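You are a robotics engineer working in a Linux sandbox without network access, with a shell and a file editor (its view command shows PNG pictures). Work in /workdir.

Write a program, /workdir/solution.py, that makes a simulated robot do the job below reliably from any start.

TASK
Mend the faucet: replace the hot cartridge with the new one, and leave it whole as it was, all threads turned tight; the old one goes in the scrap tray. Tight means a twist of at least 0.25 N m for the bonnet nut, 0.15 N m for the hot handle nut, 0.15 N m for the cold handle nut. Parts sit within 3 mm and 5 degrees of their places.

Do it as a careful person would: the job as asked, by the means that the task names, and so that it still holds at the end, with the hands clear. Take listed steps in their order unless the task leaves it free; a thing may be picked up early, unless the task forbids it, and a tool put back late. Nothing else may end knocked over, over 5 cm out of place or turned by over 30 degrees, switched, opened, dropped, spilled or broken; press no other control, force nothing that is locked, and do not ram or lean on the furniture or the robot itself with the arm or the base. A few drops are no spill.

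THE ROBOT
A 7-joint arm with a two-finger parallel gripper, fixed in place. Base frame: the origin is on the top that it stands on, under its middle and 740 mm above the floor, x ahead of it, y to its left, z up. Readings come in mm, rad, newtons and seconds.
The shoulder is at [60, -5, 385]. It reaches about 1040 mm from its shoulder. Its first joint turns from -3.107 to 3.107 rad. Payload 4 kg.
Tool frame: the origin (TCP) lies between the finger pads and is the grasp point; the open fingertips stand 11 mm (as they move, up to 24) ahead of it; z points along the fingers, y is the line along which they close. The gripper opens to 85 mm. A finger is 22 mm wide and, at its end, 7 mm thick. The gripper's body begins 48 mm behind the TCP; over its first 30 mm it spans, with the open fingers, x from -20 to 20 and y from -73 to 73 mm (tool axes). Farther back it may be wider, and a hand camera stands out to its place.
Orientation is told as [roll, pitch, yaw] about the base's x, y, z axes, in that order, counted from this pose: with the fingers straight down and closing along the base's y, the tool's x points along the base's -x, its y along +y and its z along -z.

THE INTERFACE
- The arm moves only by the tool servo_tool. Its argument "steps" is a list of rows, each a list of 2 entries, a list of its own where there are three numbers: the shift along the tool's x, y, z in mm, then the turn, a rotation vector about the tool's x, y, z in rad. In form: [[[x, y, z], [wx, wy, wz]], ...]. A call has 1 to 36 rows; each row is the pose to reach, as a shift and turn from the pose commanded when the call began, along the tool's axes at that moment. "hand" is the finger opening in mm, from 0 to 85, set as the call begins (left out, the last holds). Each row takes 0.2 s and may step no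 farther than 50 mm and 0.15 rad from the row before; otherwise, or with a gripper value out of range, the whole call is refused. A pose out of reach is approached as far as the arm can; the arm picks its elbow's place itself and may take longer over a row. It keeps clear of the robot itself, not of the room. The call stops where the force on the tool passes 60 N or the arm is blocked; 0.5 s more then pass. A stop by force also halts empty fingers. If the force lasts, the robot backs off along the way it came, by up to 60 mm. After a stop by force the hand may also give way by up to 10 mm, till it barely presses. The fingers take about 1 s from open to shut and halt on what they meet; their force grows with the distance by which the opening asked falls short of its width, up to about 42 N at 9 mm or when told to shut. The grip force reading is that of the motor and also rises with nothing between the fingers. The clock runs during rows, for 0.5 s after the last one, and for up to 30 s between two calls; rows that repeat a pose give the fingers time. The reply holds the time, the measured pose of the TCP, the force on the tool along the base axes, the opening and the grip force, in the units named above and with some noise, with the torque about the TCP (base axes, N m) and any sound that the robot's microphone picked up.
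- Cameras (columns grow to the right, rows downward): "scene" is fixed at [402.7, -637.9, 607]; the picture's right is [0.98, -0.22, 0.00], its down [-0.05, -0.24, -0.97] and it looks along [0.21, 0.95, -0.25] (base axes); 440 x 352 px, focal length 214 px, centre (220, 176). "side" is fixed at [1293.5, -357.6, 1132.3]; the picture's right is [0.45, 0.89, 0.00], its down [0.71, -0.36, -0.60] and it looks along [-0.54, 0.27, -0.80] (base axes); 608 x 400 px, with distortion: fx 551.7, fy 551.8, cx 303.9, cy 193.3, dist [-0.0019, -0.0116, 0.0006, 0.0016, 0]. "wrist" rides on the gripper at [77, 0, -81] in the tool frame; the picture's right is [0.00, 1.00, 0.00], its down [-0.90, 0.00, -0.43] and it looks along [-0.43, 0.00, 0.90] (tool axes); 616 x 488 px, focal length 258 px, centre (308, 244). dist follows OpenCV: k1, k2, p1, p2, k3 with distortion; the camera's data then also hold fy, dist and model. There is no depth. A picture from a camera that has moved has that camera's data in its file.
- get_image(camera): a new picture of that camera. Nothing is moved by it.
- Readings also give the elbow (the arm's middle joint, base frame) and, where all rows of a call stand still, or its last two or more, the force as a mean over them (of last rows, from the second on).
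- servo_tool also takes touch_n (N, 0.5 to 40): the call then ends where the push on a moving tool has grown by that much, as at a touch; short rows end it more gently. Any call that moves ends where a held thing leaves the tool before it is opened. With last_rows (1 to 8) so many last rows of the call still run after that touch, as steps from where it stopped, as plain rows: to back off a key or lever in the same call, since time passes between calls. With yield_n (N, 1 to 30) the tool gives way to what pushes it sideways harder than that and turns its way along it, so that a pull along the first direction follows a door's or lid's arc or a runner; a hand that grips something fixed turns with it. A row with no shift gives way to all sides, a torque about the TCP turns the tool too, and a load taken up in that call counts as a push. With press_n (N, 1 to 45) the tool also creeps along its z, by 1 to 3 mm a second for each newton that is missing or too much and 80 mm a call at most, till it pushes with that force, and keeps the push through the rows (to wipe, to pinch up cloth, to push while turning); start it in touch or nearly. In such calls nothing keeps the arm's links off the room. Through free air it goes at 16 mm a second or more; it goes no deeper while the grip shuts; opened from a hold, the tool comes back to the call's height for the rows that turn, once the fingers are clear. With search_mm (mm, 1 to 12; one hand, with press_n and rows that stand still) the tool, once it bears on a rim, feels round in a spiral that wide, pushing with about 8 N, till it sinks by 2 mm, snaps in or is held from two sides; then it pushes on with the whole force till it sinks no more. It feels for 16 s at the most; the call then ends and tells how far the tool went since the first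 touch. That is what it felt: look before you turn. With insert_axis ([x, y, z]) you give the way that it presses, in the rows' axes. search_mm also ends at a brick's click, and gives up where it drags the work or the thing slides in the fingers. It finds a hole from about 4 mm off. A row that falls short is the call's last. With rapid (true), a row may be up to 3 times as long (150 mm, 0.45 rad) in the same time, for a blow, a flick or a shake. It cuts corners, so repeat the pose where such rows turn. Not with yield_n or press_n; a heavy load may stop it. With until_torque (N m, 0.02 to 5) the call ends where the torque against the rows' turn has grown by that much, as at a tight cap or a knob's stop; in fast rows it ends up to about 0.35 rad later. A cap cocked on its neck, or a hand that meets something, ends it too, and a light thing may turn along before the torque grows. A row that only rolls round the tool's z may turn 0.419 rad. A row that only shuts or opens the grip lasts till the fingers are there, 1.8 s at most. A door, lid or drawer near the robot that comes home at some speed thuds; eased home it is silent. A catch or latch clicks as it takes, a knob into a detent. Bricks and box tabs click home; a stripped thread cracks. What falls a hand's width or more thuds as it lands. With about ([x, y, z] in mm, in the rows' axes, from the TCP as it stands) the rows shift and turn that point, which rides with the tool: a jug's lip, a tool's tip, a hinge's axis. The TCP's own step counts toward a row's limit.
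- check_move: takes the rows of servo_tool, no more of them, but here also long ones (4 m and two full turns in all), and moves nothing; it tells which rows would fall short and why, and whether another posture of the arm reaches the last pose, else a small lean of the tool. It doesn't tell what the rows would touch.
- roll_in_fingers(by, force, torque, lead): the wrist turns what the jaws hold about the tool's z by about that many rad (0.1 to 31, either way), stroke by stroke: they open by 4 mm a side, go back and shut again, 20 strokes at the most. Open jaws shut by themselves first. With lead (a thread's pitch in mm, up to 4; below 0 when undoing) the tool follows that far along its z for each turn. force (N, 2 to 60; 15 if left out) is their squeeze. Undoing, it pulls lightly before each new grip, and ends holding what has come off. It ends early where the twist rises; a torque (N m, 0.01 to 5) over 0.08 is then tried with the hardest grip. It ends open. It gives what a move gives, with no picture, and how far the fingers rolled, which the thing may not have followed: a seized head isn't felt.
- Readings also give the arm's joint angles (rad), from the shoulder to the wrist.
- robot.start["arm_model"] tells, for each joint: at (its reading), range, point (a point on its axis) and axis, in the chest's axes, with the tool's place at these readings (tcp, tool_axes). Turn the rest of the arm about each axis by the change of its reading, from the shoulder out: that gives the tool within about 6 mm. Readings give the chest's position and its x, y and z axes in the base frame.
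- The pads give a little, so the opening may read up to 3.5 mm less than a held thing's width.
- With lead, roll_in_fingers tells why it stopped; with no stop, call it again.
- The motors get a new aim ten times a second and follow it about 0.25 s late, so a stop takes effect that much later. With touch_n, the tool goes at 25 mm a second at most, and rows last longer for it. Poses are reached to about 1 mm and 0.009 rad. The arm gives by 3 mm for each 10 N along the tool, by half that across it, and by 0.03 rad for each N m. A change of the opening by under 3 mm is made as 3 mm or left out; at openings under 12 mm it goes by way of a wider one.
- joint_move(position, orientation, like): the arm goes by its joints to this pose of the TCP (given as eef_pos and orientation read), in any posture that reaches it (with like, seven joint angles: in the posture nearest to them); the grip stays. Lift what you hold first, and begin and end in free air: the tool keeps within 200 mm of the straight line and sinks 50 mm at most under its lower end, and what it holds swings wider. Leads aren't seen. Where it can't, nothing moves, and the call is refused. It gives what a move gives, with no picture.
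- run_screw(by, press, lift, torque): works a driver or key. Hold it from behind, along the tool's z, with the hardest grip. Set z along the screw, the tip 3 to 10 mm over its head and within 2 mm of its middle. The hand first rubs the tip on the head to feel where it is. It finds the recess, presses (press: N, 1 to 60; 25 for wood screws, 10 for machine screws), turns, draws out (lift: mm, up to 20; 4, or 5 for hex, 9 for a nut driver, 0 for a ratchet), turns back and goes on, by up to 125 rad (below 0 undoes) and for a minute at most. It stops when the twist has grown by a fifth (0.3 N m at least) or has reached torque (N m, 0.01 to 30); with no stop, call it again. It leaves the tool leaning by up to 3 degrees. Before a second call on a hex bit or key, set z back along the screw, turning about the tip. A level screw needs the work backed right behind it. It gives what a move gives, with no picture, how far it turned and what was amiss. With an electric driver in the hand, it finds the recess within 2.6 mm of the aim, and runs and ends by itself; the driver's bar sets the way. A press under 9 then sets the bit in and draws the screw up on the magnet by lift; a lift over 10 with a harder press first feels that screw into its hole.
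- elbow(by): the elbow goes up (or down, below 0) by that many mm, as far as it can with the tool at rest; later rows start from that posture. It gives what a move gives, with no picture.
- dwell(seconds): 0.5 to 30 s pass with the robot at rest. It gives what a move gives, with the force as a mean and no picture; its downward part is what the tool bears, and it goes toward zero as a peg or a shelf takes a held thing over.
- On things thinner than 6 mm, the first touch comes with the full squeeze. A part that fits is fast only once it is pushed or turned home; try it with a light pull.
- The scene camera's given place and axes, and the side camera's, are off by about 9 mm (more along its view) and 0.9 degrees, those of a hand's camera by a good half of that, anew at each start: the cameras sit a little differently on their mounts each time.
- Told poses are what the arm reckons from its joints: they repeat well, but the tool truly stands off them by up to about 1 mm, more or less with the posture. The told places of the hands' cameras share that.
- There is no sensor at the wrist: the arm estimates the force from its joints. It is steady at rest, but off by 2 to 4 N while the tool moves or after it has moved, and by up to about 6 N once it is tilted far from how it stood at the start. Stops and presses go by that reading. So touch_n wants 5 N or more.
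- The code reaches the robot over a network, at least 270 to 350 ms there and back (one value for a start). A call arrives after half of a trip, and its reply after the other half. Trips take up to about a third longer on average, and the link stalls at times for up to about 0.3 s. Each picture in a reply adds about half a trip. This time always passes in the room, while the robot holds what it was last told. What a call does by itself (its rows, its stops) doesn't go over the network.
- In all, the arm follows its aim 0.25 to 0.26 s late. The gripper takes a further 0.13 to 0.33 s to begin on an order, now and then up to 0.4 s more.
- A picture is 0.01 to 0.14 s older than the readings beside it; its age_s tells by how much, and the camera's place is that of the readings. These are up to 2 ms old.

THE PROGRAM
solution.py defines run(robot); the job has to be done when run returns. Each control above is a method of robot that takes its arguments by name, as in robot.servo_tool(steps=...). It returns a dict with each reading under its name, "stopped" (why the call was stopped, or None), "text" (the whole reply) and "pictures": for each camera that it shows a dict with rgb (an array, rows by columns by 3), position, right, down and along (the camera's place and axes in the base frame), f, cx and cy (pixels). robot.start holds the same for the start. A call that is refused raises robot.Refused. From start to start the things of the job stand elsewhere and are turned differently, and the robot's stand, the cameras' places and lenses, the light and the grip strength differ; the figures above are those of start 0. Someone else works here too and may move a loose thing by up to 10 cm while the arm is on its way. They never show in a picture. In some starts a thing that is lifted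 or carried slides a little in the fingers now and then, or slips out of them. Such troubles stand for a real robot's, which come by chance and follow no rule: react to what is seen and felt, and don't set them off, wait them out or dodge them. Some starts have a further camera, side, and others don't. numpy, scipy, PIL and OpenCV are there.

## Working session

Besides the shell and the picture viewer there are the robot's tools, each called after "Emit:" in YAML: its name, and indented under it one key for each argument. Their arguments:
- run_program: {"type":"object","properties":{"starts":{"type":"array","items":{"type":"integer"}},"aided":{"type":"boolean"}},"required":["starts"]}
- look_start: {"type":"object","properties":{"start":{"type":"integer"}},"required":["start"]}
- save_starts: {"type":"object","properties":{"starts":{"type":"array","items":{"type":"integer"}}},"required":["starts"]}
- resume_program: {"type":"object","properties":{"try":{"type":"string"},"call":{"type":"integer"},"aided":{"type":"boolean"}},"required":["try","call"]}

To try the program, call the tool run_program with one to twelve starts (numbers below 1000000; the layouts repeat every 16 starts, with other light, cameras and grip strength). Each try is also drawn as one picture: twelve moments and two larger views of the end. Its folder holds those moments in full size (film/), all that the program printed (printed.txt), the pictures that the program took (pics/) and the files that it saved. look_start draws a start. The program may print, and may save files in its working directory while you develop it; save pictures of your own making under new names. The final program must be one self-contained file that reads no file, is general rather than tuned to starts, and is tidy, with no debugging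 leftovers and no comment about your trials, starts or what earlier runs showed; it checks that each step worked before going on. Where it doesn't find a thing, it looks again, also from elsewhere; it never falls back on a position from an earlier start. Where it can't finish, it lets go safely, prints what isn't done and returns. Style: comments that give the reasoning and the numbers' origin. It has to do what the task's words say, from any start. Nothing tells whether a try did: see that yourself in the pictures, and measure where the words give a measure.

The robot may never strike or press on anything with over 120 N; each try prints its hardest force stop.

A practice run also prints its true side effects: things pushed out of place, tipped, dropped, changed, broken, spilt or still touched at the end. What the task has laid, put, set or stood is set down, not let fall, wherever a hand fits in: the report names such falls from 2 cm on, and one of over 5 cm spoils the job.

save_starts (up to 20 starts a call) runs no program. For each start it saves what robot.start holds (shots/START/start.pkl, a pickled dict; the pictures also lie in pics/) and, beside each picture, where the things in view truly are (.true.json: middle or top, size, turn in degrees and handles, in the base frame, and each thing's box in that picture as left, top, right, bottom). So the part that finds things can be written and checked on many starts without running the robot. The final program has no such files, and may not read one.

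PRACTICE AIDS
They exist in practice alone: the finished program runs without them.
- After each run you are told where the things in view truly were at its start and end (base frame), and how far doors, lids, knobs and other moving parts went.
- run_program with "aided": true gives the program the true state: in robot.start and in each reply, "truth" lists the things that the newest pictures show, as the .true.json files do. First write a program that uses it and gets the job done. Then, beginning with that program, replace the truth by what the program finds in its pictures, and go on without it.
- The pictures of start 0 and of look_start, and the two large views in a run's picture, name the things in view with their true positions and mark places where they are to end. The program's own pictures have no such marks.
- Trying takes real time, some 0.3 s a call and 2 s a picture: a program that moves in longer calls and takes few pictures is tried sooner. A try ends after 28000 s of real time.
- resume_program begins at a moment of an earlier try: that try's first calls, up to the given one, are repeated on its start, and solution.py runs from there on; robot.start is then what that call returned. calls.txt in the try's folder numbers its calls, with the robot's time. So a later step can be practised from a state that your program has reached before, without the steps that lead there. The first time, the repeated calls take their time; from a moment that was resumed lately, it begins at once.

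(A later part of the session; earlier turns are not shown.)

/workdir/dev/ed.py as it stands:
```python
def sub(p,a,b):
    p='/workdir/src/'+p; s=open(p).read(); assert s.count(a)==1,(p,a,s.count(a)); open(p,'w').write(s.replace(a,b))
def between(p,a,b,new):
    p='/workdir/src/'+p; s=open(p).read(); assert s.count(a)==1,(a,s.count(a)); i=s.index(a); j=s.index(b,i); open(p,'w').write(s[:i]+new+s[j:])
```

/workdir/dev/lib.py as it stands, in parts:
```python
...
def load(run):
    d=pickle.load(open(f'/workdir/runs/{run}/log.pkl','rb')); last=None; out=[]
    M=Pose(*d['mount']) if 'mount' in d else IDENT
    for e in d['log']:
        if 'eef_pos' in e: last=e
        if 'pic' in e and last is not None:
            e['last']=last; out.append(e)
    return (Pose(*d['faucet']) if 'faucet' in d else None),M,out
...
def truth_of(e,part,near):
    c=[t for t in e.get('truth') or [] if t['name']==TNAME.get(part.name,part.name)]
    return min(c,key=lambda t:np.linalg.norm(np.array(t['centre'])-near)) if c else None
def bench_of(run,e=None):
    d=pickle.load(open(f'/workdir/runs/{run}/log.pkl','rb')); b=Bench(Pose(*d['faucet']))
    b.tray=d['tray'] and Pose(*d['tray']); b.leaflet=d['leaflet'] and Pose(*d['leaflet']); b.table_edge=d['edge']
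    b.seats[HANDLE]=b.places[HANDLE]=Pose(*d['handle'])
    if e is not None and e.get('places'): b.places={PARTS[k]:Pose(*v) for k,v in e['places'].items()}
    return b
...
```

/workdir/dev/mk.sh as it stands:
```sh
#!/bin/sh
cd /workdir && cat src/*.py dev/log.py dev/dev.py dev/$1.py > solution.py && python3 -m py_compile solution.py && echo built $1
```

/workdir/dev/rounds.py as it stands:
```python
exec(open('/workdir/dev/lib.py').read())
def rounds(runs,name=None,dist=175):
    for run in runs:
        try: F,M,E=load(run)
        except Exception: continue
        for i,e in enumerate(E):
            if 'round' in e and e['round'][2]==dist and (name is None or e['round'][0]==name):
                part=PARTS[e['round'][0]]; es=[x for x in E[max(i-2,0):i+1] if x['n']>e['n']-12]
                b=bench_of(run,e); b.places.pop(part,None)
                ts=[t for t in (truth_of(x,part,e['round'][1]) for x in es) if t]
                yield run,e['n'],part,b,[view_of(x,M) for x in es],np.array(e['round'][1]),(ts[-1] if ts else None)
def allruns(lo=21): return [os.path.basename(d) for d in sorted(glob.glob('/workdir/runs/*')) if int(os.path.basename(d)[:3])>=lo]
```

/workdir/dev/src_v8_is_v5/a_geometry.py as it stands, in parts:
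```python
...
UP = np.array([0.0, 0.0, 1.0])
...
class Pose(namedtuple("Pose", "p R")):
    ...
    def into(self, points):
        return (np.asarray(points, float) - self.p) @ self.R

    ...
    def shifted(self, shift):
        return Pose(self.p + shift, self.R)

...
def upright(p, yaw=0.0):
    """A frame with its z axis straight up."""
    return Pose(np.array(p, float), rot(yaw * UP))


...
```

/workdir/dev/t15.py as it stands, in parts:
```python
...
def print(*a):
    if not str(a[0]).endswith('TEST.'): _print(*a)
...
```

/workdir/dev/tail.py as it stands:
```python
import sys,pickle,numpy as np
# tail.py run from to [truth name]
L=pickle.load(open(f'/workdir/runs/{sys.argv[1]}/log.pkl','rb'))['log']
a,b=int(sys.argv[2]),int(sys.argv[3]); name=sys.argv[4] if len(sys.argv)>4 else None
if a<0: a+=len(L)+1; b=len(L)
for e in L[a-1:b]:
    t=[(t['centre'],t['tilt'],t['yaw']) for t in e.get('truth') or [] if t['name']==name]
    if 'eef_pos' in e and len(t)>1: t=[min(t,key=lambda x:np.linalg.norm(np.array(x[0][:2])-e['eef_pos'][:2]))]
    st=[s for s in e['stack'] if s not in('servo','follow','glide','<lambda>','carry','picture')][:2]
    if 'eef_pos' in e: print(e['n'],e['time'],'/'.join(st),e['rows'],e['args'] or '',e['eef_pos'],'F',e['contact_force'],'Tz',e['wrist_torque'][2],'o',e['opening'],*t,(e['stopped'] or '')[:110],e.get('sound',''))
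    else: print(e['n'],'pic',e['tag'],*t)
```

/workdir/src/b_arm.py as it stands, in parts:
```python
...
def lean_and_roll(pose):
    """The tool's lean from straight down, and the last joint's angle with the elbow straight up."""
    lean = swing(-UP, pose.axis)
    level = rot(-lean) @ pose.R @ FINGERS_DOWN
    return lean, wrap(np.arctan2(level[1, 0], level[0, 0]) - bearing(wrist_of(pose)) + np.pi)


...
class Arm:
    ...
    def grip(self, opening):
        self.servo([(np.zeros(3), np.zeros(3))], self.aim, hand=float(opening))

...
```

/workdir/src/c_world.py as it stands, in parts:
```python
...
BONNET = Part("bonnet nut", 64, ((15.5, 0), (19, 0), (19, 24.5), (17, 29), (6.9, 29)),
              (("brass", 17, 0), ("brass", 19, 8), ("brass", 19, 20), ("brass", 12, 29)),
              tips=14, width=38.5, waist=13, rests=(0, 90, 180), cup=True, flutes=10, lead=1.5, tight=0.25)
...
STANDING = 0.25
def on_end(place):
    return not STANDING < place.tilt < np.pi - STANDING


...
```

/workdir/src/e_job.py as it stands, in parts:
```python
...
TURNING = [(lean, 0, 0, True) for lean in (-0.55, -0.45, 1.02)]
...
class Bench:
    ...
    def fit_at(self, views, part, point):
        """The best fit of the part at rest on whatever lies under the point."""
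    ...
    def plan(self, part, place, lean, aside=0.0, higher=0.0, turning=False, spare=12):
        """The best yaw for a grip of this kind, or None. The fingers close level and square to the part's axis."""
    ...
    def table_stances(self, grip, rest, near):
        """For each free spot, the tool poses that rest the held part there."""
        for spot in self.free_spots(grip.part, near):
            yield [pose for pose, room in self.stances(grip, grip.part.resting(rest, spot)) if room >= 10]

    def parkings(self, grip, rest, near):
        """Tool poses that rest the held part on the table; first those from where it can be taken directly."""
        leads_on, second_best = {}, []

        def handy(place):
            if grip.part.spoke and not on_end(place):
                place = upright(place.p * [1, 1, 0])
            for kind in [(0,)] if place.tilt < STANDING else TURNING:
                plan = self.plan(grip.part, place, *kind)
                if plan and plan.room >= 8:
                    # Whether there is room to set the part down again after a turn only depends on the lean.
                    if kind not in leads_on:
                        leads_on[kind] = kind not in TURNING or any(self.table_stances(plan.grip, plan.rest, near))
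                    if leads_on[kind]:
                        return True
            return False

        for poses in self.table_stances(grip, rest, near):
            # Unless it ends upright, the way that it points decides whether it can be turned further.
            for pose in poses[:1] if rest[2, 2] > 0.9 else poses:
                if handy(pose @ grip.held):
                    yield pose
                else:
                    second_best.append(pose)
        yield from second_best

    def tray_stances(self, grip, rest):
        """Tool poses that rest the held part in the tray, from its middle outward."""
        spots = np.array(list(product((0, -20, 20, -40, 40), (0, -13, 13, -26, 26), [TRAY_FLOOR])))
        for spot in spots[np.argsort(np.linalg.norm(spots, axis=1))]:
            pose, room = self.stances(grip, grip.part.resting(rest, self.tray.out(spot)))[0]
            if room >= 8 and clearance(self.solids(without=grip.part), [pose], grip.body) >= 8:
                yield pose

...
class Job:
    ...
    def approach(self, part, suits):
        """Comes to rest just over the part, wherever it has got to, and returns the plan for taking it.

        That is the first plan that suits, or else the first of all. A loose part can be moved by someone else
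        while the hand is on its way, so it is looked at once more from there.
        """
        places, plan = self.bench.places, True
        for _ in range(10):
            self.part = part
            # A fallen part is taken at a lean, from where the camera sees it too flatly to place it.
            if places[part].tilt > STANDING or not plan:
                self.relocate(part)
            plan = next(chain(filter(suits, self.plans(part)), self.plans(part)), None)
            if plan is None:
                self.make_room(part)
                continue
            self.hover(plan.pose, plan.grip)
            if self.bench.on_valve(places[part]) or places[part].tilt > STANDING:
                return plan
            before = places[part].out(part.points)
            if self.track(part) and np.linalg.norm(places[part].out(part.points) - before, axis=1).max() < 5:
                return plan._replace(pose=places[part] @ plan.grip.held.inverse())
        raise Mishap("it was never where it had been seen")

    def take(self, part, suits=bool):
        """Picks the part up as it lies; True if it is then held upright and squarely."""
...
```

```bash
cd /workdir && python3 dev/tail.py 065_start204 21 28 "hot cartridge" | cut -c1-250;  python3 dev/tail.py 065_start204 37 43 "hot cartridge" | cut -c1-250; python3 dev/mkresume.py 063_start201 463 7 1
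```

```text
21 537.3 travel/rake 22  [496.4, 48.1, 177.2] F [0.2, 0.6, 0.9] Tz -0.05 o 60.9 ([534.0, 5.0, 63.0], 90, 29.0)  
22 539.3 travel/rake 6  [493.0, 46.5, 115.1] F [0.7, -0.1, 0.7] Tz -0.05 o 60.9 ([534.0, 5.0, 63.0], 90, 29.0)  
23 540.6 line/settle 2  [494.7, 45.3, 112.0] F [0.2, -0.4, 1.4] Tz -0.09 o 60.9 ([534.0, 5.0, 63.0], 90, 29.0)  
24 545.4 feel/rake 20 {'touch_n': 8} [513.1, 36.6, 80.5] F [0.7, 0.9, 0.2] Tz -0.21 o 60.9 ([534.0, 5.0, 63.0], 90, 29.0)  
25 547.2 grip/rake 1 {'hand': 0.0} [506.6, 35.8, 85.5] F [-13.6, 3.0, 12.3] Tz -0.23 o 23.6 ([538.0, 7.0, 63.0], 90, 151.0)  
26 549.6 feel/rake 8 {'touch_n': 20} [495.5, 27.0, 86.6] F [4.8, 3.6, 13.7] Tz -0.11 o 21.2 ([532.0, 1.0, 63.0], 90, -131.0)  
27 552.3 grip/rake 1 {'hand': 61.0} [495.7, 26.9, 87.1] F [1.4, 0.3, 0.4] Tz -0.05 o 60.9 ([533.0, 0.0, 63.0], 90, -130.0)  
28 554.1 line/back_off 5  [471.1, 34.2, 114.0] F [0.7, -0.8, -0.2] Tz -0.14 o 60.9 ([533.0, 0.0, 63.0], 90, -130.0)  
37 581.1 travel/rake 22  [490.8, 21.9, 118.9] F [1.2, 1.0, 0.7] Tz -0.01 o 64.8 ([533.0, 0.0, 63.0], 90, -130.0)  
38 582.3 line/settle 2  [492.2, 22.1, 115.2] F [0.6, 0.8, 0.5] Tz 0.12 o 64.8 ([533.0, 0.0, 63.0], 90, -130.0)  
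39 587.2 feel/rake 20 {'touch_n': 8} [506.1, 22.4, 81.3] F [1.7, 1.4, 1.7] Tz -0.05 o 64.8 ([533.0, 0.0, 63.0], 90, -130.0)  
40 588.8 grip/rake 1 {'hand': 0.0} [503.7, 15.7, 83.1] F [-2.2, -6.1, 6.9] Tz -0.3 o 21.9 ([542.0, 17.0, 67.0], 83, -108.0)  
41 591.2 feel/rake 8 {'touch_n': 20} [483.2, 18.7, 83.2] F [5.5, -4.0, 3.6] Tz -0.51 o 21.9 ([522.0, 19.0, 67.0], 83, -109.0)  
42 593.5 grip/rake 1 {'hand': 65.0} [482.8, 18.7, 83.2] F [2.2, 1.6, 0.6] Tz -0.2 o 65.3 ([522.0, 17.0, 63.0], 90, -93.0)  
43 595.5 line/back_off 6  [465.4, 22.2, 118.3] F [1.9, 0.4, -0.1] Tz 0.02 o 65.3 ([522.0, 17.0, 63.0], 90, -93.0)  
built t16
['handle nut', 'cross handle', 'trim bell', 'bonnet nut', 'old cartridge', 'new cartridge']
```

Emit:
resume_program:
  try: "063_start201"
  call: 463
  aided: true

```text
start 201: the program ran to its end; ended at 1491 s after 247 calls; force stops 0; side effects: none; picture: runs/066_start201/film.png
truly, at the start (base frame, mm): new cartridge middle [398.0, 254.0, 40.0], turned 173.0 degrees; trim bell middle [395.0, 169.0, 83.0], turned 45.0 degrees; cross handle middle [395.0, 169.0, 121.0], turned 45.0 degrees; trim bell middle [538.0, 312.0, 83.0], turned 45.0 degrees; cross handle middle [538.0, 312.0, 121.0], turned 45.0 degrees; hot handle nut middle [395.0, 169.0, 135.0], turned 45.0 degrees; cold handle nut middle [538.0, 312.0, 135.0], turned 45.0 degrees; scrap tray inside top [714.0, 430.0, 4.0], turned 74.0 degrees; leaflet middle [277.0, 392.0, 133.0], turned 45.0 degrees
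truly, at the end (base frame, mm): new cartridge middle [396.0, 169.0, 96.0], turned 16.0 degrees; trim bell middle [328.0, 32.0, 28.0], turned 45.0 degrees; cross handle middle [560.0, 456.0, 7.0], turned 77.0 degrees; trim bell middle [538.0, 312.0, 83.0], turned 45.0 degrees; cross handle middle [538.0, 312.0, 121.0], turned 45.0 degrees; bonnet nut middle [395.0, 169.0, 79.0], turned -96.0 degrees; hot handle nut middle [342.0, 93.0, 7.0], turned -55.0 degrees; cold handle nut middle [538.0, 312.0, 135.0], turned 45.0 degrees; hot cartridge middle [704.0, 437.0, 44.0], turned 45.0 degrees; scrap tray inside top [714.0, 430.0, 4.0], turned 74.0 degrees; leaflet middle [277.0, 392.0, 133.0], turned 45.0 degrees
  26 examine bonnet nut off [-0.0, 0.0, 1.0] t 90 vs 90 0.52 503
  38 examine bonnet nut off [-0.0, 1.0, 1.0] t 90 vs 90 0.52 484
  38 make room bonnet nut [-7.0, 74.0, 19.0]
  43 track cross handle off [-1.0, 1.0, 0.0] t 0 vs 0 0.48 shown 1.00
  61 track cross handle off [-0.0, 0.0, -0.0] t 0 vs 0 0.41 shown 1.00
  78 examine bonnet nut off [-0.0, 0.0, 1.0] t 90 vs 90 0.51 488
  78 make room bonnet nut [-7.0, 75.0, 19.0]
  97 rake bonnet nut 90 want 25 gain 23 of 23
  109 examine bonnet nut off [-1.0, 0.0, -0.0] t 90 vs 90 0.48 431
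  116 park bonnet nut 90 -> 90
  131 track bonnet nut off [-1.0, 1.0, 0.0] t 90 vs 90 0.46 shown 1.00
  143 examine bonnet nut off [-0.0, 0.0, -0.0] t 90 vs 90 0.46 410
  157 park bonnet nut 90 -> 0
  184 examine bonnet nut off [-0.0, 0.0, 0.0] t 0 vs 0 0.60 566
  190 track bonnet nut off [-1.0, 0.0, 0.0] t 0 vs 0 0.56 shown 1.00
  203 in hand bonnet nut off [-0.0, 0.0, -0.0] t 0 vs 0 moved -0.4 0.45
The faucet is mended.
calls 247 cpu 48
```

```bash
cd /workdir && python3 dev/mkresume.py 063_start207 271 7 1
```

```text
built t16
['handle nut', 'cross handle', 'trim bell', 'old cartridge', 'new cartridge']
```

Emit:
resume_program:
  try: "063_start207"
  call: 271
  aided: true

```text
start 207: the program ran to its end; ended at 1182 s after 216 calls; force stops 0; side effects: none; picture: runs/067_start207/film.png
truly, at the start (base frame, mm): new cartridge middle [828.0, -96.0, 40.0], turned -131.0 degrees; trim bell middle [399.0, -10.0, 83.0], turned 0.0 degrees; cross handle middle [399.0, -10.0, 121.0], turned 0.0 degrees; trim bell middle [601.0, -10.0, 83.0], turned 0.0 degrees; cross handle middle [601.0, -10.0, 121.0], turned 0.0 degrees; hot handle nut middle [399.0, -10.0, 135.0], turned 0.0 degrees; cold handle nut middle [601.0, -10.0, 135.0], turned 0.0 degrees; scrap tray inside top [760.0, 91.0, 4.0], turned 172.0 degrees; leaflet middle [416.0, 238.0, 133.0], turned 8.0 degrees
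truly, at the end (base frame, mm): new cartridge middle [400.0, -10.0, 96.0], turned -131.0 degrees; trim bell middle [428.0, 92.0, 28.0], turned -90.0 degrees; cross handle middle [524.0, 107.0, 7.0], turned 91.0 degrees; trim bell middle [601.0, -10.0, 83.0], turned 0.0 degrees; cross handle middle [601.0, -10.0, 121.0], turned 0.0 degrees; bonnet nut middle [399.0, -10.0, 79.0], turned -99.0 degrees; hot handle nut middle [307.0, 76.0, 7.0], turned -42.0 degrees; cold handle nut middle [601.0, -10.0, 135.0], turned 0.0 degrees; hot cartridge middle [762.0, 93.0, 44.0], turned 0.0 degrees; scrap tray inside top [760.0, 91.0, 4.0], turned 172.0 degrees; leaflet middle [416.0, 238.0, 133.0], turned 8.0 degrees
  12 examine bonnet nut off [0.0, 0.0, 0.0] t 180 vs 180 0.59 499
  18 examine bonnet nut off [0.0, 1.0, 0.0] t 180 vs 180 0.59 501
  24 park bonnet nut 180 -> 180
  45 park bonnet nut 180 -> 90
  58 examine bonnet nut off [0.0, 0.0, 1.0] t 90 vs 90 0.44 384
  64 examine bonnet nut off [-1.0, 1.0, 1.0] t 90 vs 90 0.44 387
  70 park bonnet nut 90 -> 90
  76 track bonnet nut off [-0.0, -0.0, 1.0] t 90 vs 90 0.39 shown 1.00
  82 examine bonnet nut off [-0.0, 0.0, 1.0] t 90 vs 90 0.45 422
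  89 park bonnet nut 90 -> 90
  95 track bonnet nut off [1.0, -0.0, 1.0] t 90 vs 90 0.47 shown 1.00
  101 examine bonnet nut off [0.0, 0.0, 1.0] t 90 vs 90 0.48 442
  109 park bonnet nut 90 -> 90
  116 track bonnet nut off [0.0, 0.0, 1.0] t 90 vs 90 0.48 shown 1.00
  122 examine bonnet nut off [0.0, -0.0, 1.0] t 90 vs 90 0.43 355
  129 park bonnet nut 90 -> 90
  136 track bonnet nut off [-0.0, 1.0, 1.0] t 90 vs 90 0.44 shown 1.00
  142 examine bonnet nut off [-0.0, 0.0, 1.0] t 90 vs 90 0.46 405
  150 park bonnet nut 90 -> 0
  163 examine bonnet nut off [0.0, -0.0, 0.0] t 0 vs 0 0.60 578
  166 track bonnet nut off [0.0, -0.0, 0.0] t 0 vs 0 0.55 shown 1.00
  174 in hand bonnet nut off [0.0, -0.0, 0.0] t 0 vs 0 moved 0.3 0.44
The faucet is mended.
calls 216 cpu 52
```

```bash
cd /workdir && cat > /tmp/q.py <<'E'
exec(open('/workdir/dev/rounds.py').read())
run='067_start207'
for e in pickle.load(open(f'/workdir/runs/{run}/log.pkl','rb'))['log']:
    if e['call']=='check_move': print(e['n'],e['text'][:110])
for run,n,part,b,views,pt,t in rounds([run],'bonnet nut'):
    if not 60<n<150: continue
    pl=b.places[part]=b.fit_at(views,part,pt).place; F=b.faucet
    out=[]
    for k in TURNING:
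        p=b.plan(part,pl,*k); out.append(p and (round(p.room,1),p.room>0 and sum(map(bool,islice(b.table_stances(p.grip,p.rest,pl.p),400)))))
    print(n,np.round(pl.p),np.round(F.into(pl.p)),np.round(pl.axis,2),out)
E
python3 /tmp/q.py
```

```text
37 every row is in reach
38 every row is in reach
46 every row is in reach
83 would fall short: row 29, 30, 31, 32, 33, 34, 35, 36 (row 29: joint 7 at its end (1 is at the shoulder); short
143 every row is in reach
144 every row is in reach
151 every row is in reach
64 [727. -87.  19.] [328. -77.  19.] [0.51 0.86 0.  ] [(-inf, False), (-inf, False), (-inf, False)]
82 [739. -43.  19.] [340. -33.  19.] [-0.26  0.97  0.  ] [(np.float64(2.8), 19), (np.float64(14.9), 12), (-inf, False)]
101 [ 688. -112.   19.] [ 289. -101.   19.] [0.5  0.86 0.  ] [(np.float64(0.1), 18), (np.float64(2.6), 12), (-inf, False)]
122 [608. 114.  19.] [209. 124.  19.] [0.87 0.5  0.  ] [(-inf, False), (np.float64(-1.4), np.False_), (-inf, False)]
142 [ 611. -120.   19.] [ 212. -110.   19.] [ 0.87 -0.49  0.  ] [(-inf, False), (15.0, 11), (-inf, False)]
```

```bash
cd /workdir && cat > /tmp/q.py <<'E'
exec(open('/workdir/dev/rounds.py').read())
run='067_start207'; F,M,E=load(run)
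for e in E:
    if e['n'] in (76,95,116,136):
        b=bench_of(run,e); pl=b.places[BONNET]; t=truth_of(e,BONNET,pl.p)
        P=[b.plan(BONNET,pl,*k) for k in TURNING]
        print(e['n'],np.round(pl.p),np.round(pl.axis,2),np.round(pl.out(BONNET.middle)-t['centre']),[p and (round(float(p.room),1),round(float(lean_and_roll(p.pose)[1]),2)) for p in P])
E
python3 /tmp/q.py; python3 dev/tail.py 067_start207 88 101 "bonnet nut" | cut -c1-200
```

```text
76 [739. -43.  19.] [-0.25  0.97 -0.  ] [ 0.  0. -1.] [(2.8, 1.61), (15.0, 1.65), (-inf, -1.7)]
95 [ 697. -116.   19.] [0.5  0.87 0.  ] [ 9. -4. -1.] [(-inf, 0.99), (9.1, 1.02), (-inf, -2.26)]
116 [617.  99.  19.] [ 0.87  0.5  -0.  ] [  8. -14.  -1.] [(-inf, 0.26), (10.8, 0.27), (-inf, -2.91)]
136 [ 617. -111.   19.] [ 0.86 -0.51  0.  ] [ 6.  9. -1.] [(-inf, -0.26), (15.0, -0.26), (-inf, 2.92)]
88 846.5 grip/close_on 1 {'hand': 0.0} [734.6, -29.0, 36.2] F [0.0, -1.6, 0.3] Tz -0.16 o 28.5 ([735.0, -29.0, 19.0], 91, 17.0)  
89 849.9 lift_off/take 10  [734.6, -29.4, 99.5] F [0.0, 0.3, -0.7] Tz 0.07 o 28.5 ([735.0, -29.0, 83.0], 91, 17.0)  
90 853.9 travel/set_down 11  [703.3, -103.8, 76.2] F [0.5, 1.1, -0.1] Tz -0.05 o 28.5 ([703.0, -103.0, 59.0], 91, -28.0)  
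91 855.2 line/settle 2  [703.7, -103.7, 71.4] F [0.4, 0.7, 0.1] Tz 0.05 o 28.5 ([704.0, -103.0, 55.0], 91, -28.0)  
92 860.3 feel/set_down 22 {'touch_n': 6.0} [704.3, -103.3, 36.1] F [0.1, 0.7, 0.8] Tz -0.03 o 28.5 ([704.0, -103.0, 19.0], 91, -28.0) stopped in row 21: the force on the tool changed by as much as was
93 862.0 grip/let_go 1 {'hand': 53.0} [703.7, -103.2, 36.0] F [0.2, 1.1, -0.4] Tz -0.05 o 53.3 ([696.0, -99.0, 20.0], 90, 150.0)  
94 863.9 line/back_off 5  [703.3, -103.5, 73.5] F [0.5, -0.3, -0.5] Tz -0.12 o 53.3 ([696.0, -99.0, 20.0], 90, 150.0)  
95 pic  ([696.0, -99.0, 20.0], 90, 150.0)
96 868.2 travel/look_from 13  [694.4, -82.8, 132.3] F [1.6, 0.7, 0.6] Tz 0.08 o 53.3 ([696.0, -99.0, 20.0], 90, 150.0)  
97 pic  ([696.0, -99.0, 20.0], 90, 150.0)
98 872.9 travel/look_from 16  [670.4, -94.9, 104.1] F [-1.0, 0.2, -1.2] Tz 0.0 o 53.3 ([696.0, -99.0, 20.0], 90, 150.0)  
99 pic  ([696.0, -99.0, 20.0], 90, 150.0)
100 877.6 travel/look_from 16  [686.8, -121.7, 103.9] F [-0.2, -0.1, 0.5] Tz -0.18 o 53.3 ([696.0, -99.0, 20.0], 90, 150.0)  
101 pic  ([696.0, -99.0, 20.0], 90, 150.0)
```

```bash
cd /workdir && python3 - <<'E'
exec(open('dev/ed.py').read())
between('e_job.py','    def parkings(self','    def tray_stances','''    def parkings(self, grip, rest, near):
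        """Tool poses that rest the held part on the table; first those from where it can be taken directly."""
        leads_on, second_best, third_best = {}, [], []

        def handy(place):
            if grip.part.spoke and not on_end(place):
                place = upright(place.p * [1, 1, 0])
            for kind in [(0,)] if place.tilt < STANDING else TURNING:
                plan = self.plan(grip.part, place, *kind)
                if plan and plan.room >= 8:
                    # Whether there is room to set the part down again after a turn only depends on the lean.
                    if kind not in leads_on:
                        leads_on[kind] = kind not in TURNING or any(self.table_stances(plan.grip, plan.rest, near))
                    if leads_on[kind]:
                        return True
            return False

        for poses in self.table_stances(grip, rest, near):
            # Unless it ends upright, the way that it points decides whether it can be turned further.
            for pose in poses[:1] if rest[2, 2] > 0.9 else poses:
                place = pose @ grip.held
                # On its side it may roll a little once it is let go.
                rolled = [] if on_end(place) else [place.shifted(way * np.cross(place.axis, UP)) for way in (20, -20)]
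                if not handy(place):
                    third_best.append(pose)
                elif not all(map(handy, rolled)):
                    second_best.append(pose)
                else:
                    yield pose
        yield from second_best + third_best

''')
sub('e_job.py','''        for _ in range(10):
            place = self.bench.places[part]
            if self.take(part, suits):''','''        for _ in range(15):
            place = self.bench.places[part]
            if self.take(part, suits):''')
E
sed -i 's/^SEED=0;/SEED=1;/' dev/t15.py; sh dev/mk.sh t15; awk 'length>120' src/*.py
```

```text
built t15
```

Emit:
run_program:
  starts: [208,209,210,211,212,213,214,215]
  aided: true

```text
start 208: the program ran to its end; ended at 1338 s after 533 calls; force stops 0; side effects: none; picture: runs/068_start208/film.png
truly, at the start (base frame, mm): new cartridge middle [747.0, 84.0, 40.0], turned 94.0 degrees; trim bell middle [449.0, 40.0, 83.0], turned 0.0 degrees; cross handle middle [449.0, 40.0, 121.0], turned 0.0 degrees; trim bell middle [651.0, 40.0, 83.0], turned 0.0 degrees; cross handle middle [651.0, 40.0, 121.0], turned 0.0 degrees; hot handle nut middle [449.0, 40.0, 135.0], turned 0.0 degrees; cold handle nut middle [651.0, 40.0, 135.0], turned 0.0 degrees; scrap tray inside top [894.0, 72.0, 4.0], turned 15.0 degrees; leaflet middle [370.0, 375.0, 133.0], turned 15.0 degrees
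truly, at the end (base frame, mm): new cartridge middle [450.0, 40.0, 96.0], turned 96.0 degrees; trim bell middle [449.0, 39.0, 83.0], turned 0.0 degrees; cross handle middle [385.0, 279.0, 20.0], turned -17.0 degrees; trim bell middle [651.0, 40.0, 83.0], turned 0.0 degrees; cross handle middle [651.0, 40.0, 121.0], turned 0.0 degrees; hot handle nut middle [320.0, 113.0, 7.0], turned -20.0 degrees; cold handle nut middle [651.0, 40.0, 135.0], turned 0.0 degrees; hot cartridge middle [880.0, 67.0, 44.0], turned 1.0 degrees; scrap tray inside top [894.0, 72.0, 4.0], turned 15.0 degrees
   160 search bonnet nut from [-130, -1, 35] at ([-122, -2, 14], 0) calls 12 
   244 search bonnet nut from [-87, 0, 183] at ([-80, -52, 15], 180) calls 12 
While fitting the bonnet nut: it slipped out of the fingers.
   273 search bonnet nut from None at ([-84, -57, 15], 180) calls 12 
  299 park bonnet nut 180 -> 180
  320 park bonnet nut 180 -> 90
  350 park bonnet nut 90 -> 0
   430 search trim bell from [21, 119, 29] at ([17, 119, 27], 0) calls 12 
  470 in hand cross handle off [-0.0, -1.0, 2.0] t 5 vs 0 moved -1.4 0.50
While fitting the cross handle: it has slid in the fingers.
  492 EXAMINE NO cross handle off [0.0, -1.0, 0.0] t 126 vs 52 0.33 132
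  510 EXAMINE NO cross handle off [-249.0, 22.0, 92.0] t 0 vs 52 0.15 3
   480 search cross handle from [-35, 81, 165] at None calls 51 [-64. 239.  20.]
Stopped: search budget. Not done: fitting the cross handle, fitting the handle nut, checking the cold handle nut.
calls 533 cpu 164

start 209: the program ran to its end; ended at 1754 s after 834 calls; force stops 0; side effects: none; picture: runs/068_start209/film.png
truly, at the start (base frame, mm): new cartridge middle [786.0, -204.0, 40.0], turned -87.0 degrees; trim bell middle [449.0, -110.0, 83.0], turned 0.0 degrees; cross handle middle [449.0, -110.0, 121.0], turned 0.0 degrees; trim bell middle [651.0, -110.0, 83.0], turned 0.0 degrees; cross handle middle [651.0, -110.0, 121.0], turned 0.0 degrees; hot handle nut middle [449.0, -110.0, 135.0], turned 0.0 degrees; cold handle nut middle [651.0, -110.0, 135.0], turned 0.0 degrees; scrap tray inside top [828.0, 33.0, 4.0], turned 7.0 degrees; leaflet middle [468.0, 242.0, 133.0], turned 18.0 degrees
truly, at the end (base frame, mm): new cartridge middle [449.0, -110.0, 95.0], turned -88.0 degrees; trim bell middle [449.0, -110.0, 83.0], turned -60.0 degrees; cross handle middle [449.0, -110.0, 121.0], turned 0.0 degrees; trim bell middle [651.0, -110.0, 83.0], turned 0.0 degrees; cross handle middle [651.0, -110.0, 121.0], turned 0.0 degrees; hot handle nut middle [449.0, -110.0, 135.0], turned -151.0 degrees; cold handle nut middle [651.0, -110.0, 135.0], turned -7.0 degrees; hot cartridge middle [814.0, 30.0, 15.0], turned -65.0 degrees; scrap tray inside top [828.0, 33.0, 4.0], turned 7.0 degrees; scrap tray middle [828.0, 33.0, 14.0], turned 7.0 degrees
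   88 search handle nut from [0, 0, 164] at ([0, 0, 137], 0) calls 22 
   184 drop cross handle z 121 closed to 21.3
   239 search trim bell from [5, 119, 40] at ([58, 188, 28], 180) calls 22 
   336 search old cartridge from [17, 3, 213] at ([-105, -56, 11], 90) calls 24 
   457 search bonnet nut from None at ([30, 128, 14], 0) calls 23 
  457 TRACK LOST bonnet nut [-41.47, 0.08, 1.0]
   497 search bonnet nut from [30, 128, 183] at ([9, 150, 14], 0) calls 22 
  600 park trim bell 180 -> 90
  647 park trim bell 91 -> 0
   735 search handle nut from [-130, 73, 63] at ([-129, 76, 7], 0) calls 23 
The faucet is mended.
calls 834 cpu 128

start 210: the program ran to its end; ended at 1614 s after 651 calls; force stops 0; side effects: faucet hot cartridge on the floor; faucet worn cartridge was dropped, not set down; faucet hot bell was dropped, not set down; faucet hot cartridge was dropped, not set down; picture: runs/068_start210/film.png
truly, at the start (base frame, mm): new cartridge middle [679.0, -39.0, 40.0], turned -18.0 degrees; trim bell middle [399.0, 40.0, 83.0], turned 0.0 degrees; cross handle middle [399.0, 40.0, 121.0], turned 0.0 degrees; trim bell middle [601.0, 40.0, 83.0], turned 0.0 degrees; cross handle middle [601.0, 40.0, 121.0], turned 0.0 degrees; hot handle nut middle [399.0, 40.0, 135.0], turned 0.0 degrees; cold handle nut middle [601.0, 40.0, 135.0], turned 0.0 degrees; scrap tray inside top [820.0, 87.0, 4.0], turned -32.0 degrees; scrap tray middle [820.0, 87.0, 14.0], turned -32.0 degrees
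truly, at the end (base frame, mm): new cartridge middle [587.0, -130.0, -729.0], turned 18.0 degrees; trim bell middle [399.0, 40.0, 83.0], turned 12.0 degrees; cross handle middle [400.0, 40.0, 121.0], turned -1.0 degrees; trim bell middle [602.0, 40.0, 83.0], turned 0.0 degrees; cross handle middle [601.0, 40.0, 121.0], turned 0.0 degrees; hot handle nut middle [399.0, 40.0, 135.0], turned -104.0 degrees; cold handle nut middle [601.0, 40.0, 135.0], turned -2.0 degrees; scrap tray inside top [821.0, 87.0, 4.0], turned -32.0 degrees; scrap tray middle [821.0, 87.0, 14.0], turned -32.0 degrees
   74 search handle nut from [-80, 83, 180] at ([-55, 66, 7], 0) calls 12 
   123 search trim bell from [7, 100, 180] at ([216, 74, 24], 91) calls 12 
   200 search old cartridge from [200, 19, 210] at ([103, 37, 62], 91) calls 12 
  218 make room old cartridge [102.0, 37.0, 62.0]
  227 rake old cartridge 90 want 10 gain 3 of 3
  282 examine new cartridge off [-232.0, -218.0, -744.0] t 90 vs 90 0.55 334
   263 search new cartridge from [194, -44, 203] at ([420, 48, 15], 90) calls 19 
  288 examine new cartridge off [-232.0, -218.0, -744.0] t 90 vs 90 0.53 322
While fitting the new cartridge: the arm was stopped in free air: out of reach.
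While fitting the new cartridge: the arm was stopped in free air: out of reach.
While fitting the new cartridge: the arm was stopped in free air: out of reach.
  304 park new cartridge 90 -> 90
  315 track new cartridge off [-118.0, -318.0, -740.0] t 90 vs 90 0.39 shown 1.00
  321 examine new cartridge off [-118.0, -318.0, -740.0] t 90 vs 90 0.42 219
  327 examine new cartridge off [-118.0, -318.0, -740.0] t 90 vs 90 0.43 225
  335 park new cartridge 90 -> 0
  349 examine new cartridge off [-102.0, -364.0, -768.0] t 90 vs 0 0.51 240
  352 track new cartridge off [-101.0, -364.0, -768.0] t 90 vs 0 0.56 shown 1.00
  360 in hand new cartridge off [188.0, -170.0, -881.0] t 90 vs 0 moved 0.1 0.55
  432 make room trim bell [216.0, 75.0, 24.0]
  442 rake trim bell 90 want 100 gain 103 of 103
  455 park trim bell 91 -> 90
  476 park trim bell 91 -> 90
  496 park trim bell 91 -> 90
  516 park trim bell 91 -> 90
  537 park trim bell 91 -> 0
The faucet is mended.
calls 651 cpu 174

start 211: the program ran to its end; ended at 741 s after 278 calls; force stops 0; side effects: none; picture: runs/068_start211/film.png
truly, at the start (base frame, mm): new cartridge middle [710.0, -22.0, 40.0], turned 145.0 degrees; trim bell middle [399.0, 40.0, 83.0], turned 0.0 degrees; cross handle middle [399.0, 40.0, 121.0], turned 0.0 degrees; trim bell middle [601.0, 40.0, 83.0], turned 0.0 degrees; cross handle middle [601.0, 40.0, 121.0], turned 0.0 degrees; hot handle nut middle [399.0, 40.0, 135.0], turned 0.0 degrees; cold handle nut middle [601.0, 40.0, 135.0], turned 0.0 degrees; scrap tray inside top [814.0, 170.0, 4.0], turned 2.0 degrees
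truly, at the end (base frame, mm): new cartridge middle [710.0, -22.0, 40.0], turned 145.0 degrees; trim bell middle [419.0, 158.0, 28.0], turned 15.0 degrees; cross handle middle [330.0, 203.0, 7.0], turned 0.0 degrees; trim bell middle [601.0, 40.0, 83.0], turned 0.0 degrees; cross handle middle [601.0, 40.0, 121.0], turned 0.0 degrees; bonnet nut middle [668.0, 276.0, 15.0], turned 31.0 degrees; hot handle nut middle [300.0, 117.0, 7.0], turned -24.0 degrees; cold handle nut middle [601.0, 40.0, 135.0], turned 0.0 degrees; hot cartridge middle [420.0, 45.0, 85.0], turned -77.0 degrees; scrap tray inside top [814.0, 170.0, 4.0], turned 2.0 degrees; scrap tray middle [814.0, 170.0, 14.0], turned 2.0 degrees
   76 search handle nut from [-115, 103, 180] at ([-99, 77, 7], 0) calls 12 
   171 search bonnet nut from [31, 37, 180] at ([269, 236, 14], 0) calls 12 
  215 EXAMINE NO old cartridge off [-2.0, -2.0, 10.0] t 90 vs 86 0.25 106
  227 EXAMINE NO old cartridge off [-0.0, -1.0, 10.0] t 90 vs 85 0.27 117
  245 EXAMINE NO old cartridge [108.0, -121.0, 17.0] t 81 0.09 -81
  258 EXAMINE NO old cartridge off [27.0, -31.0, -0.0] t 90 vs 53 0.09 -95
  270 EXAMINE NO old cartridge [774.0, 221.0, 14.0] t 101 0.08 -66
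  276 EXAMINE NO old cartridge [754.0, 232.0, 19.0] t 85 0.07 -81
   203 search old cartridge from [0, 0, 127] at None calls 73 None
Stopped: search budget. Not done: scrapping the old cartridge, fitting the new cartridge, fitting the bonnet nut, fitting the trim bell, fitting the cross handle, fitting the handle nut, checking the cold handle nut.
calls 278 cpu 137

start 212: the program ran to its end; ended at 1270 s after 626 calls; force stops 0; side effects: pressed on porch trim with the arm or base; picture: runs/068_start212/film.png
truly, at the start (base frame, mm): new cartridge middle [624.0, -139.0, 40.0], turned 163.0 degrees; trim bell middle [679.0, -312.0, 83.0], turned 135.0 degrees; cross handle middle [679.0, -312.0, 121.0], turned 135.0 degrees; trim bell middle [537.0, -169.0, 83.0], turned 135.0 degrees; cross handle middle [537.0, -169.0, 121.0], turned 135.0 degrees; hot handle nut middle [679.0, -312.0, 135.0], turned 135.0 degrees; cold handle nut middle [537.0, -169.0, 135.0], turned 135.0 degrees; scrap tray inside top [324.0, -51.0, 4.0], turned 173.0 degrees
truly, at the end (base frame, mm): new cartridge middle [680.0, -312.0, 96.0], turned 121.0 degrees; trim bell middle [515.0, -378.0, 34.0], turned -25.0 degrees; cross handle middle [495.0, -383.0, 7.0], turned 108.0 degrees; trim bell middle [537.0, -169.0, 83.0], turned 135.0 degrees; cross handle middle [537.0, -169.0, 121.0], turned 135.0 degrees; bonnet nut middle [383.0, -249.0, 15.0], turned -156.0 degrees; hot handle nut middle [560.0, -445.0, 7.0], turned 99.0 degrees; cold handle nut middle [537.0, -169.0, 135.0], turned 135.0 degrees; hot cartridge middle [326.0, -39.0, 44.0], turned 107.0 degrees; scrap tray inside top [325.0, -40.0, 4.0], turned 176.0 degrees; scrap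 tray middle [325.0, -40.0, 14.0], turned 176.0 degrees; leaflet middle [321.0, -545.0, 133.0], turned 130.0 degrees
, 103, 180] at ([70, 163, 33], 20) calls 22 
   225 search bonnet nut from [185, 178, 128] at ([259, 115, 15], 180) calls 27 
   316 search new cartridge from [209, -68, 100] at ([238, -101, 11], 90) calls 23 
  358 park new cartridge 90 -> 90
  388 park new cartridge 90 -> 0
  485 park bonnet nut 180 -> 90
While fitting the bonnet nut: it slipped out of the fingers.
   493 search bonnet nut from None at ([217, 86, 19], 90) calls 26 
  545 park bonnet nut 90 -> 90
  575 park bonnet nut 90 -> 0
While fitting the bonnet nut: there is no free way for the hand.
While fitting the bonnet nut: the arm was stopped in free air: stopped in row 4: the arm was blocked (upper arm on something outside); the commanded pose is now the measured one.
While fitting the bonnet nut: the arm was stopped in free air: stopped in row 5: the arm was blocked (upper arm on something outside); the commanded pose is now the measured one.
   596 search bonnet nut from None at None calls 0 [255. 165.  15.]
While fitting the bonnet nut: there is no free way for the hand.
While fitting the bonnet nut: the arm was stopped in free air: stopped in row 4: the arm was blocked (upper arm on something outside); the commanded pose is now the measured one.
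While fitting the bonnet nut: the arm was stopped in free air: stopped in row 5: the arm was blocked (upper arm on something outside); the commanded pose is now the measured one.
While fitting the bonnet nut: the arm was stopped in free air: stopped in row 5: the arm was blocked (upper arm on something outside); the commanded pose is now the measured one.
While fitting the bonnet nut: the arm was stopped in free air: stopped in row 2: the arm was blocked (upper arm on something outside); the commanded pose is now the measured one.
While fitting the bonnet nut: the arm was stopped in free air: stopped in row 2: the arm was blocked (upper arm on something outside); the commanded pose is now the measured one.
While fitting the bonnet nut: the arm was stopped in free air: stopped in row 2: the arm was blocked (upper arm on something outside); the commanded pose is now the measured one.
While fitting the bonnet nut: the arm was stopped in free air: stopped in row 2: the arm was blocked (upper arm on something outside); the commanded pose is now the measured one.
Stopped: twelve attempts went wrong. Not done: fitting the bonnet nut, fitting the trim bell, fitting the cross handle, fitting the handle nut, checking the cold handle nut.
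calls 626 cpu 139

start 213: the program ran to its end; ended at 1546 s after 627 calls; force stops 0; side effects: none; picture: runs/068_start213/film.png
truly, at the start (base frame, mm): new cartridge middle [803.0, -104.0, 40.0], turned -135.0 degrees; trim bell middle [349.0, -10.0, 83.0], turned 0.0 degrees; cross handle middle [349.0, -10.0, 121.0], turned 0.0 degrees; trim bell middle [551.0, -10.0, 83.0], turned 0.0 degrees; cross handle middle [551.0, -10.0, 121.0], turned 0.0 degrees; hot handle nut middle [349.0, -10.0, 135.0], turned 0.0 degrees; cold handle nut middle [551.0, -10.0, 135.0], turned 0.0 degrees; scrap tray inside top [723.0, 80.0, 4.0], turned -10.0 degrees
truly, at the end (base frame, mm): new cartridge middle [349.0, -10.0, 95.0], turned 30.0 degrees; trim bell middle [349.0, -10.0, 83.0], turned -50.0 degrees; cross handle middle [349.0, -10.0, 121.0], turned -90.0 degrees; trim bell middle [551.0, -10.0, 83.0], turned 0.0 degrees; cross handle middle [551.0, -10.0, 121.0], turned 0.0 degrees; hot handle nut middle [349.0, -10.0, 135.0], turned 1.0 degrees; cold handle nut middle [551.0, -10.0, 135.0], turned -5.0 degrees; hot cartridge middle [723.0, 84.0, 15.0], turned 76.0 degrees; scrap tray inside top [723.0, 80.0, 4.0], turned -10.0 degrees; scrap tray middle [723.0, 80.0, 14.0], turned -10.0 degrees
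   95 search cross handle from [24, 139, 180] at ([24, 209, 7], 0) calls 12 
   192 search old cartridge from [73, 8, 214] at ([113, 206, 11], 90) calls 12 
  210 make room old cartridge [113.0, 206.0, 11.0]
   263 search new cartridge from [393, -42, 44] at ([409, -135, 11], 90) calls 12 
  288 park new cartridge 90 -> 90
  309 park new cartridge 90 -> 0
   418 search trim bell from [6, 118, 83] at ([-2, 242, 24], 91) calls 12 
  443 park trim bell 91 -> 90
  470 park trim bell 91 -> 90
  490 park trim bell 91 -> 0
While fitting the handle nut: it slipped out of the fingers.
   548 search handle nut from None at ([-64, 152, 7], 0) calls 12 
The faucet is mended.
calls 627 cpu 137

start 214: the program ran to its end; ended at 1658 s after 671 calls; force stops 0; side effects: none; picture: runs/068_start214/film.png
truly, at the start (base frame, mm): new cartridge middle [507.0, 126.0, 40.0], turned 33.0 degrees; trim bell middle [349.0, 40.0, 83.0], turned 0.0 degrees; cross handle middle [349.0, 40.0, 121.0], turned 0.0 degrees; trim bell middle [551.0, 40.0, 83.0], turned 0.0 degrees; cross handle middle [551.0, 40.0, 121.0], turned 0.0 degrees; hot handle nut middle [349.0, 40.0, 135.0], turned 0.0 degrees; cold handle nut middle [551.0, 40.0, 135.0], turned 0.0 degrees; scrap tray inside top [713.0, 147.0, 4.0], turned 179.0 degrees; leaflet middle [428.0, 390.0, 133.0], turned 20.0 degrees
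truly, at the end (base frame, mm): new cartridge middle [350.0, 40.0, 95.0], turned 47.0 degrees; trim bell middle [350.0, 41.0, 83.0], turned 55.0 degrees; cross handle middle [350.0, 40.0, 121.0], turned 89.0 degrees; trim bell middle [551.0, 40.0, 83.0], turned 0.0 degrees; cross handle middle [551.0, 40.0, 121.0], turned 0.0 degrees; hot handle nut middle [349.0, 40.0, 135.0], turned -75.0 degrees; cold handle nut middle [551.0, 40.0, 135.0], turned -14.0 degrees; hot cartridge middle [715.0, 148.0, 44.0], turned 4.0 degrees; scrap tray inside top [713.0, 147.0, 4.0], turned 179.0 degrees; scrap tray middle [713.0, 147.0, 14.0], turned 179.0 degrees; leaflet middle [428.0, 391.0, 133.0], turned 20.0 degrees
   76 search handle nut from [-70, 116, 180] at ([-110, 53, 7], 0) calls 12 
   107 search cross handle from [16, 27, 180] at ([0, 0, 120], 0) calls 12 
   156 search trim bell from [-40, 116, 127] at ([-209, 177, 28], 0) calls 12 
   210 drop bonnet nut z 104 closed to 8.1
   214 search bonnet nut from [0, 0, 104] at ([0, 0, 84], 0) calls 12 
   315 search new cartridge from [158, 85, 123] at ([240, 89, 11], 90) calls 12 
  333 make room new cartridge [240.0, 89.0, 11.0]
  344 rake new cartridge 90 want 100 gain 110 of 110
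  359 park new cartridge 90 -> 0
   497 search cross handle from [40, 90, 166] at ([114, 226, 7], 180) calls 12 
  515 make room cross handle [113.0, 226.0, 7.0]
  524 rake cross handle 180 want 100 gain 101 of 101
  538 park cross handle 180 -> 76
While fitting the cross handle: it slipped out of the fingers.
   543 search cross handle from None at ([245, 157, 7], 0) calls 12 
   558 search cross handle from None at ([237, 227, 7], 0) calls 12 
  558 TRACK LOST cross handle [-23.71, 0.06, 1.0]
  581 in hand cross handle off [-0.0, 0.0, 1.0] t 4 vs 0 moved -1.0 0.43
The faucet is mended.
calls 671 cpu 148

start 215: the program ran to its end; ended at 592 s after 294 calls; force stops 0; side effects: faucet hot finial on the floor; picture: runs/068_start215/film.png
truly, at the start (base frame, mm): new cartridge middle [675.0, -123.0, 40.0], turned -88.0 degrees; trim bell middle [349.0, -110.0, 83.0], turned 0.0 degrees; cross handle middle [349.0, -110.0, 121.0], turned 0.0 degrees; trim bell middle [551.0, -110.0, 83.0], turned 0.0 degrees; cross handle middle [551.0, -110.0, 121.0], turned 0.0 degrees; hot handle nut middle [349.0, -110.0, 135.0], turned 0.0 degrees; cold handle nut middle [551.0, -110.0, 135.0], turned 0.0 degrees; scrap tray inside top [716.0, 9.0, 4.0], turned 31.0 degrees
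truly, at the end (base frame, mm): new cartridge middle [675.0, -123.0, 40.0], turned -88.0 degrees; trim bell middle [349.0, -110.0, 83.0], turned 0.0 degrees; cross handle middle [349.0, -110.0, 121.0], turned 0.0 degrees; trim bell middle [551.0, -110.0, 83.0], turned 0.0 degrees; cross handle middle [551.0, -110.0, 121.0], turned 0.0 degrees; hot handle nut middle [92.0, -769.0, -733.0], turned 20.0 degrees; cold handle nut middle [551.0, -110.0, 135.0], turned 0.0 degrees; scrap tray inside top [716.0, 9.0, 4.0], turned 31.0 degrees; leaflet middle [360.0, 119.0, 133.0], turned 14.0 degrees; scrap tray middle [716.0, 9.0, 14.0], turned 31.0 degrees
  114 EXAMINE NO handle nut off [-463.0, -551.0, -745.0] t 0 vs 90 0.04 -129
  147 EXAMINE NO handle nut off [-54.0, -924.0, -740.0] t 0 vs 180 0.16 42
  165 EXAMINE NO handle nut off [-260.0, -617.0, -793.0] t 0 vs 0 0.22 54
  193 EXAMINE NO handle nut off [10.0, -512.0, -745.0] t 0 vs 90 0.11 -76
  219 EXAMINE NO handle nut off [-827.0, -780.0, -740.0] t 0 vs 180 0.03 -72
  277 EXAMINE NO handle nut off [-451.0, -981.0, -741.0] t 0 vs 166 0.20 50
  292 EXAMINE NO handle nut off [-474.0, -906.0, -745.0] t 0 vs 90 0.21 71
   89 search handle nut from [-47, -50, 180] at None calls 203 [-257. -659. -733.]
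Stopped: search budget. Not done: taking off the handle nut, taking off the cross handle, taking off the trim bell, taking off the bonnet nut, scrapping the old cartridge, fitting the new cartridge, fitting the bonnet nut, fitting the trim bell, fitting the cross handle, fitting the handle nut, checking the cold handle nut.
calls 294 cpu 55
```

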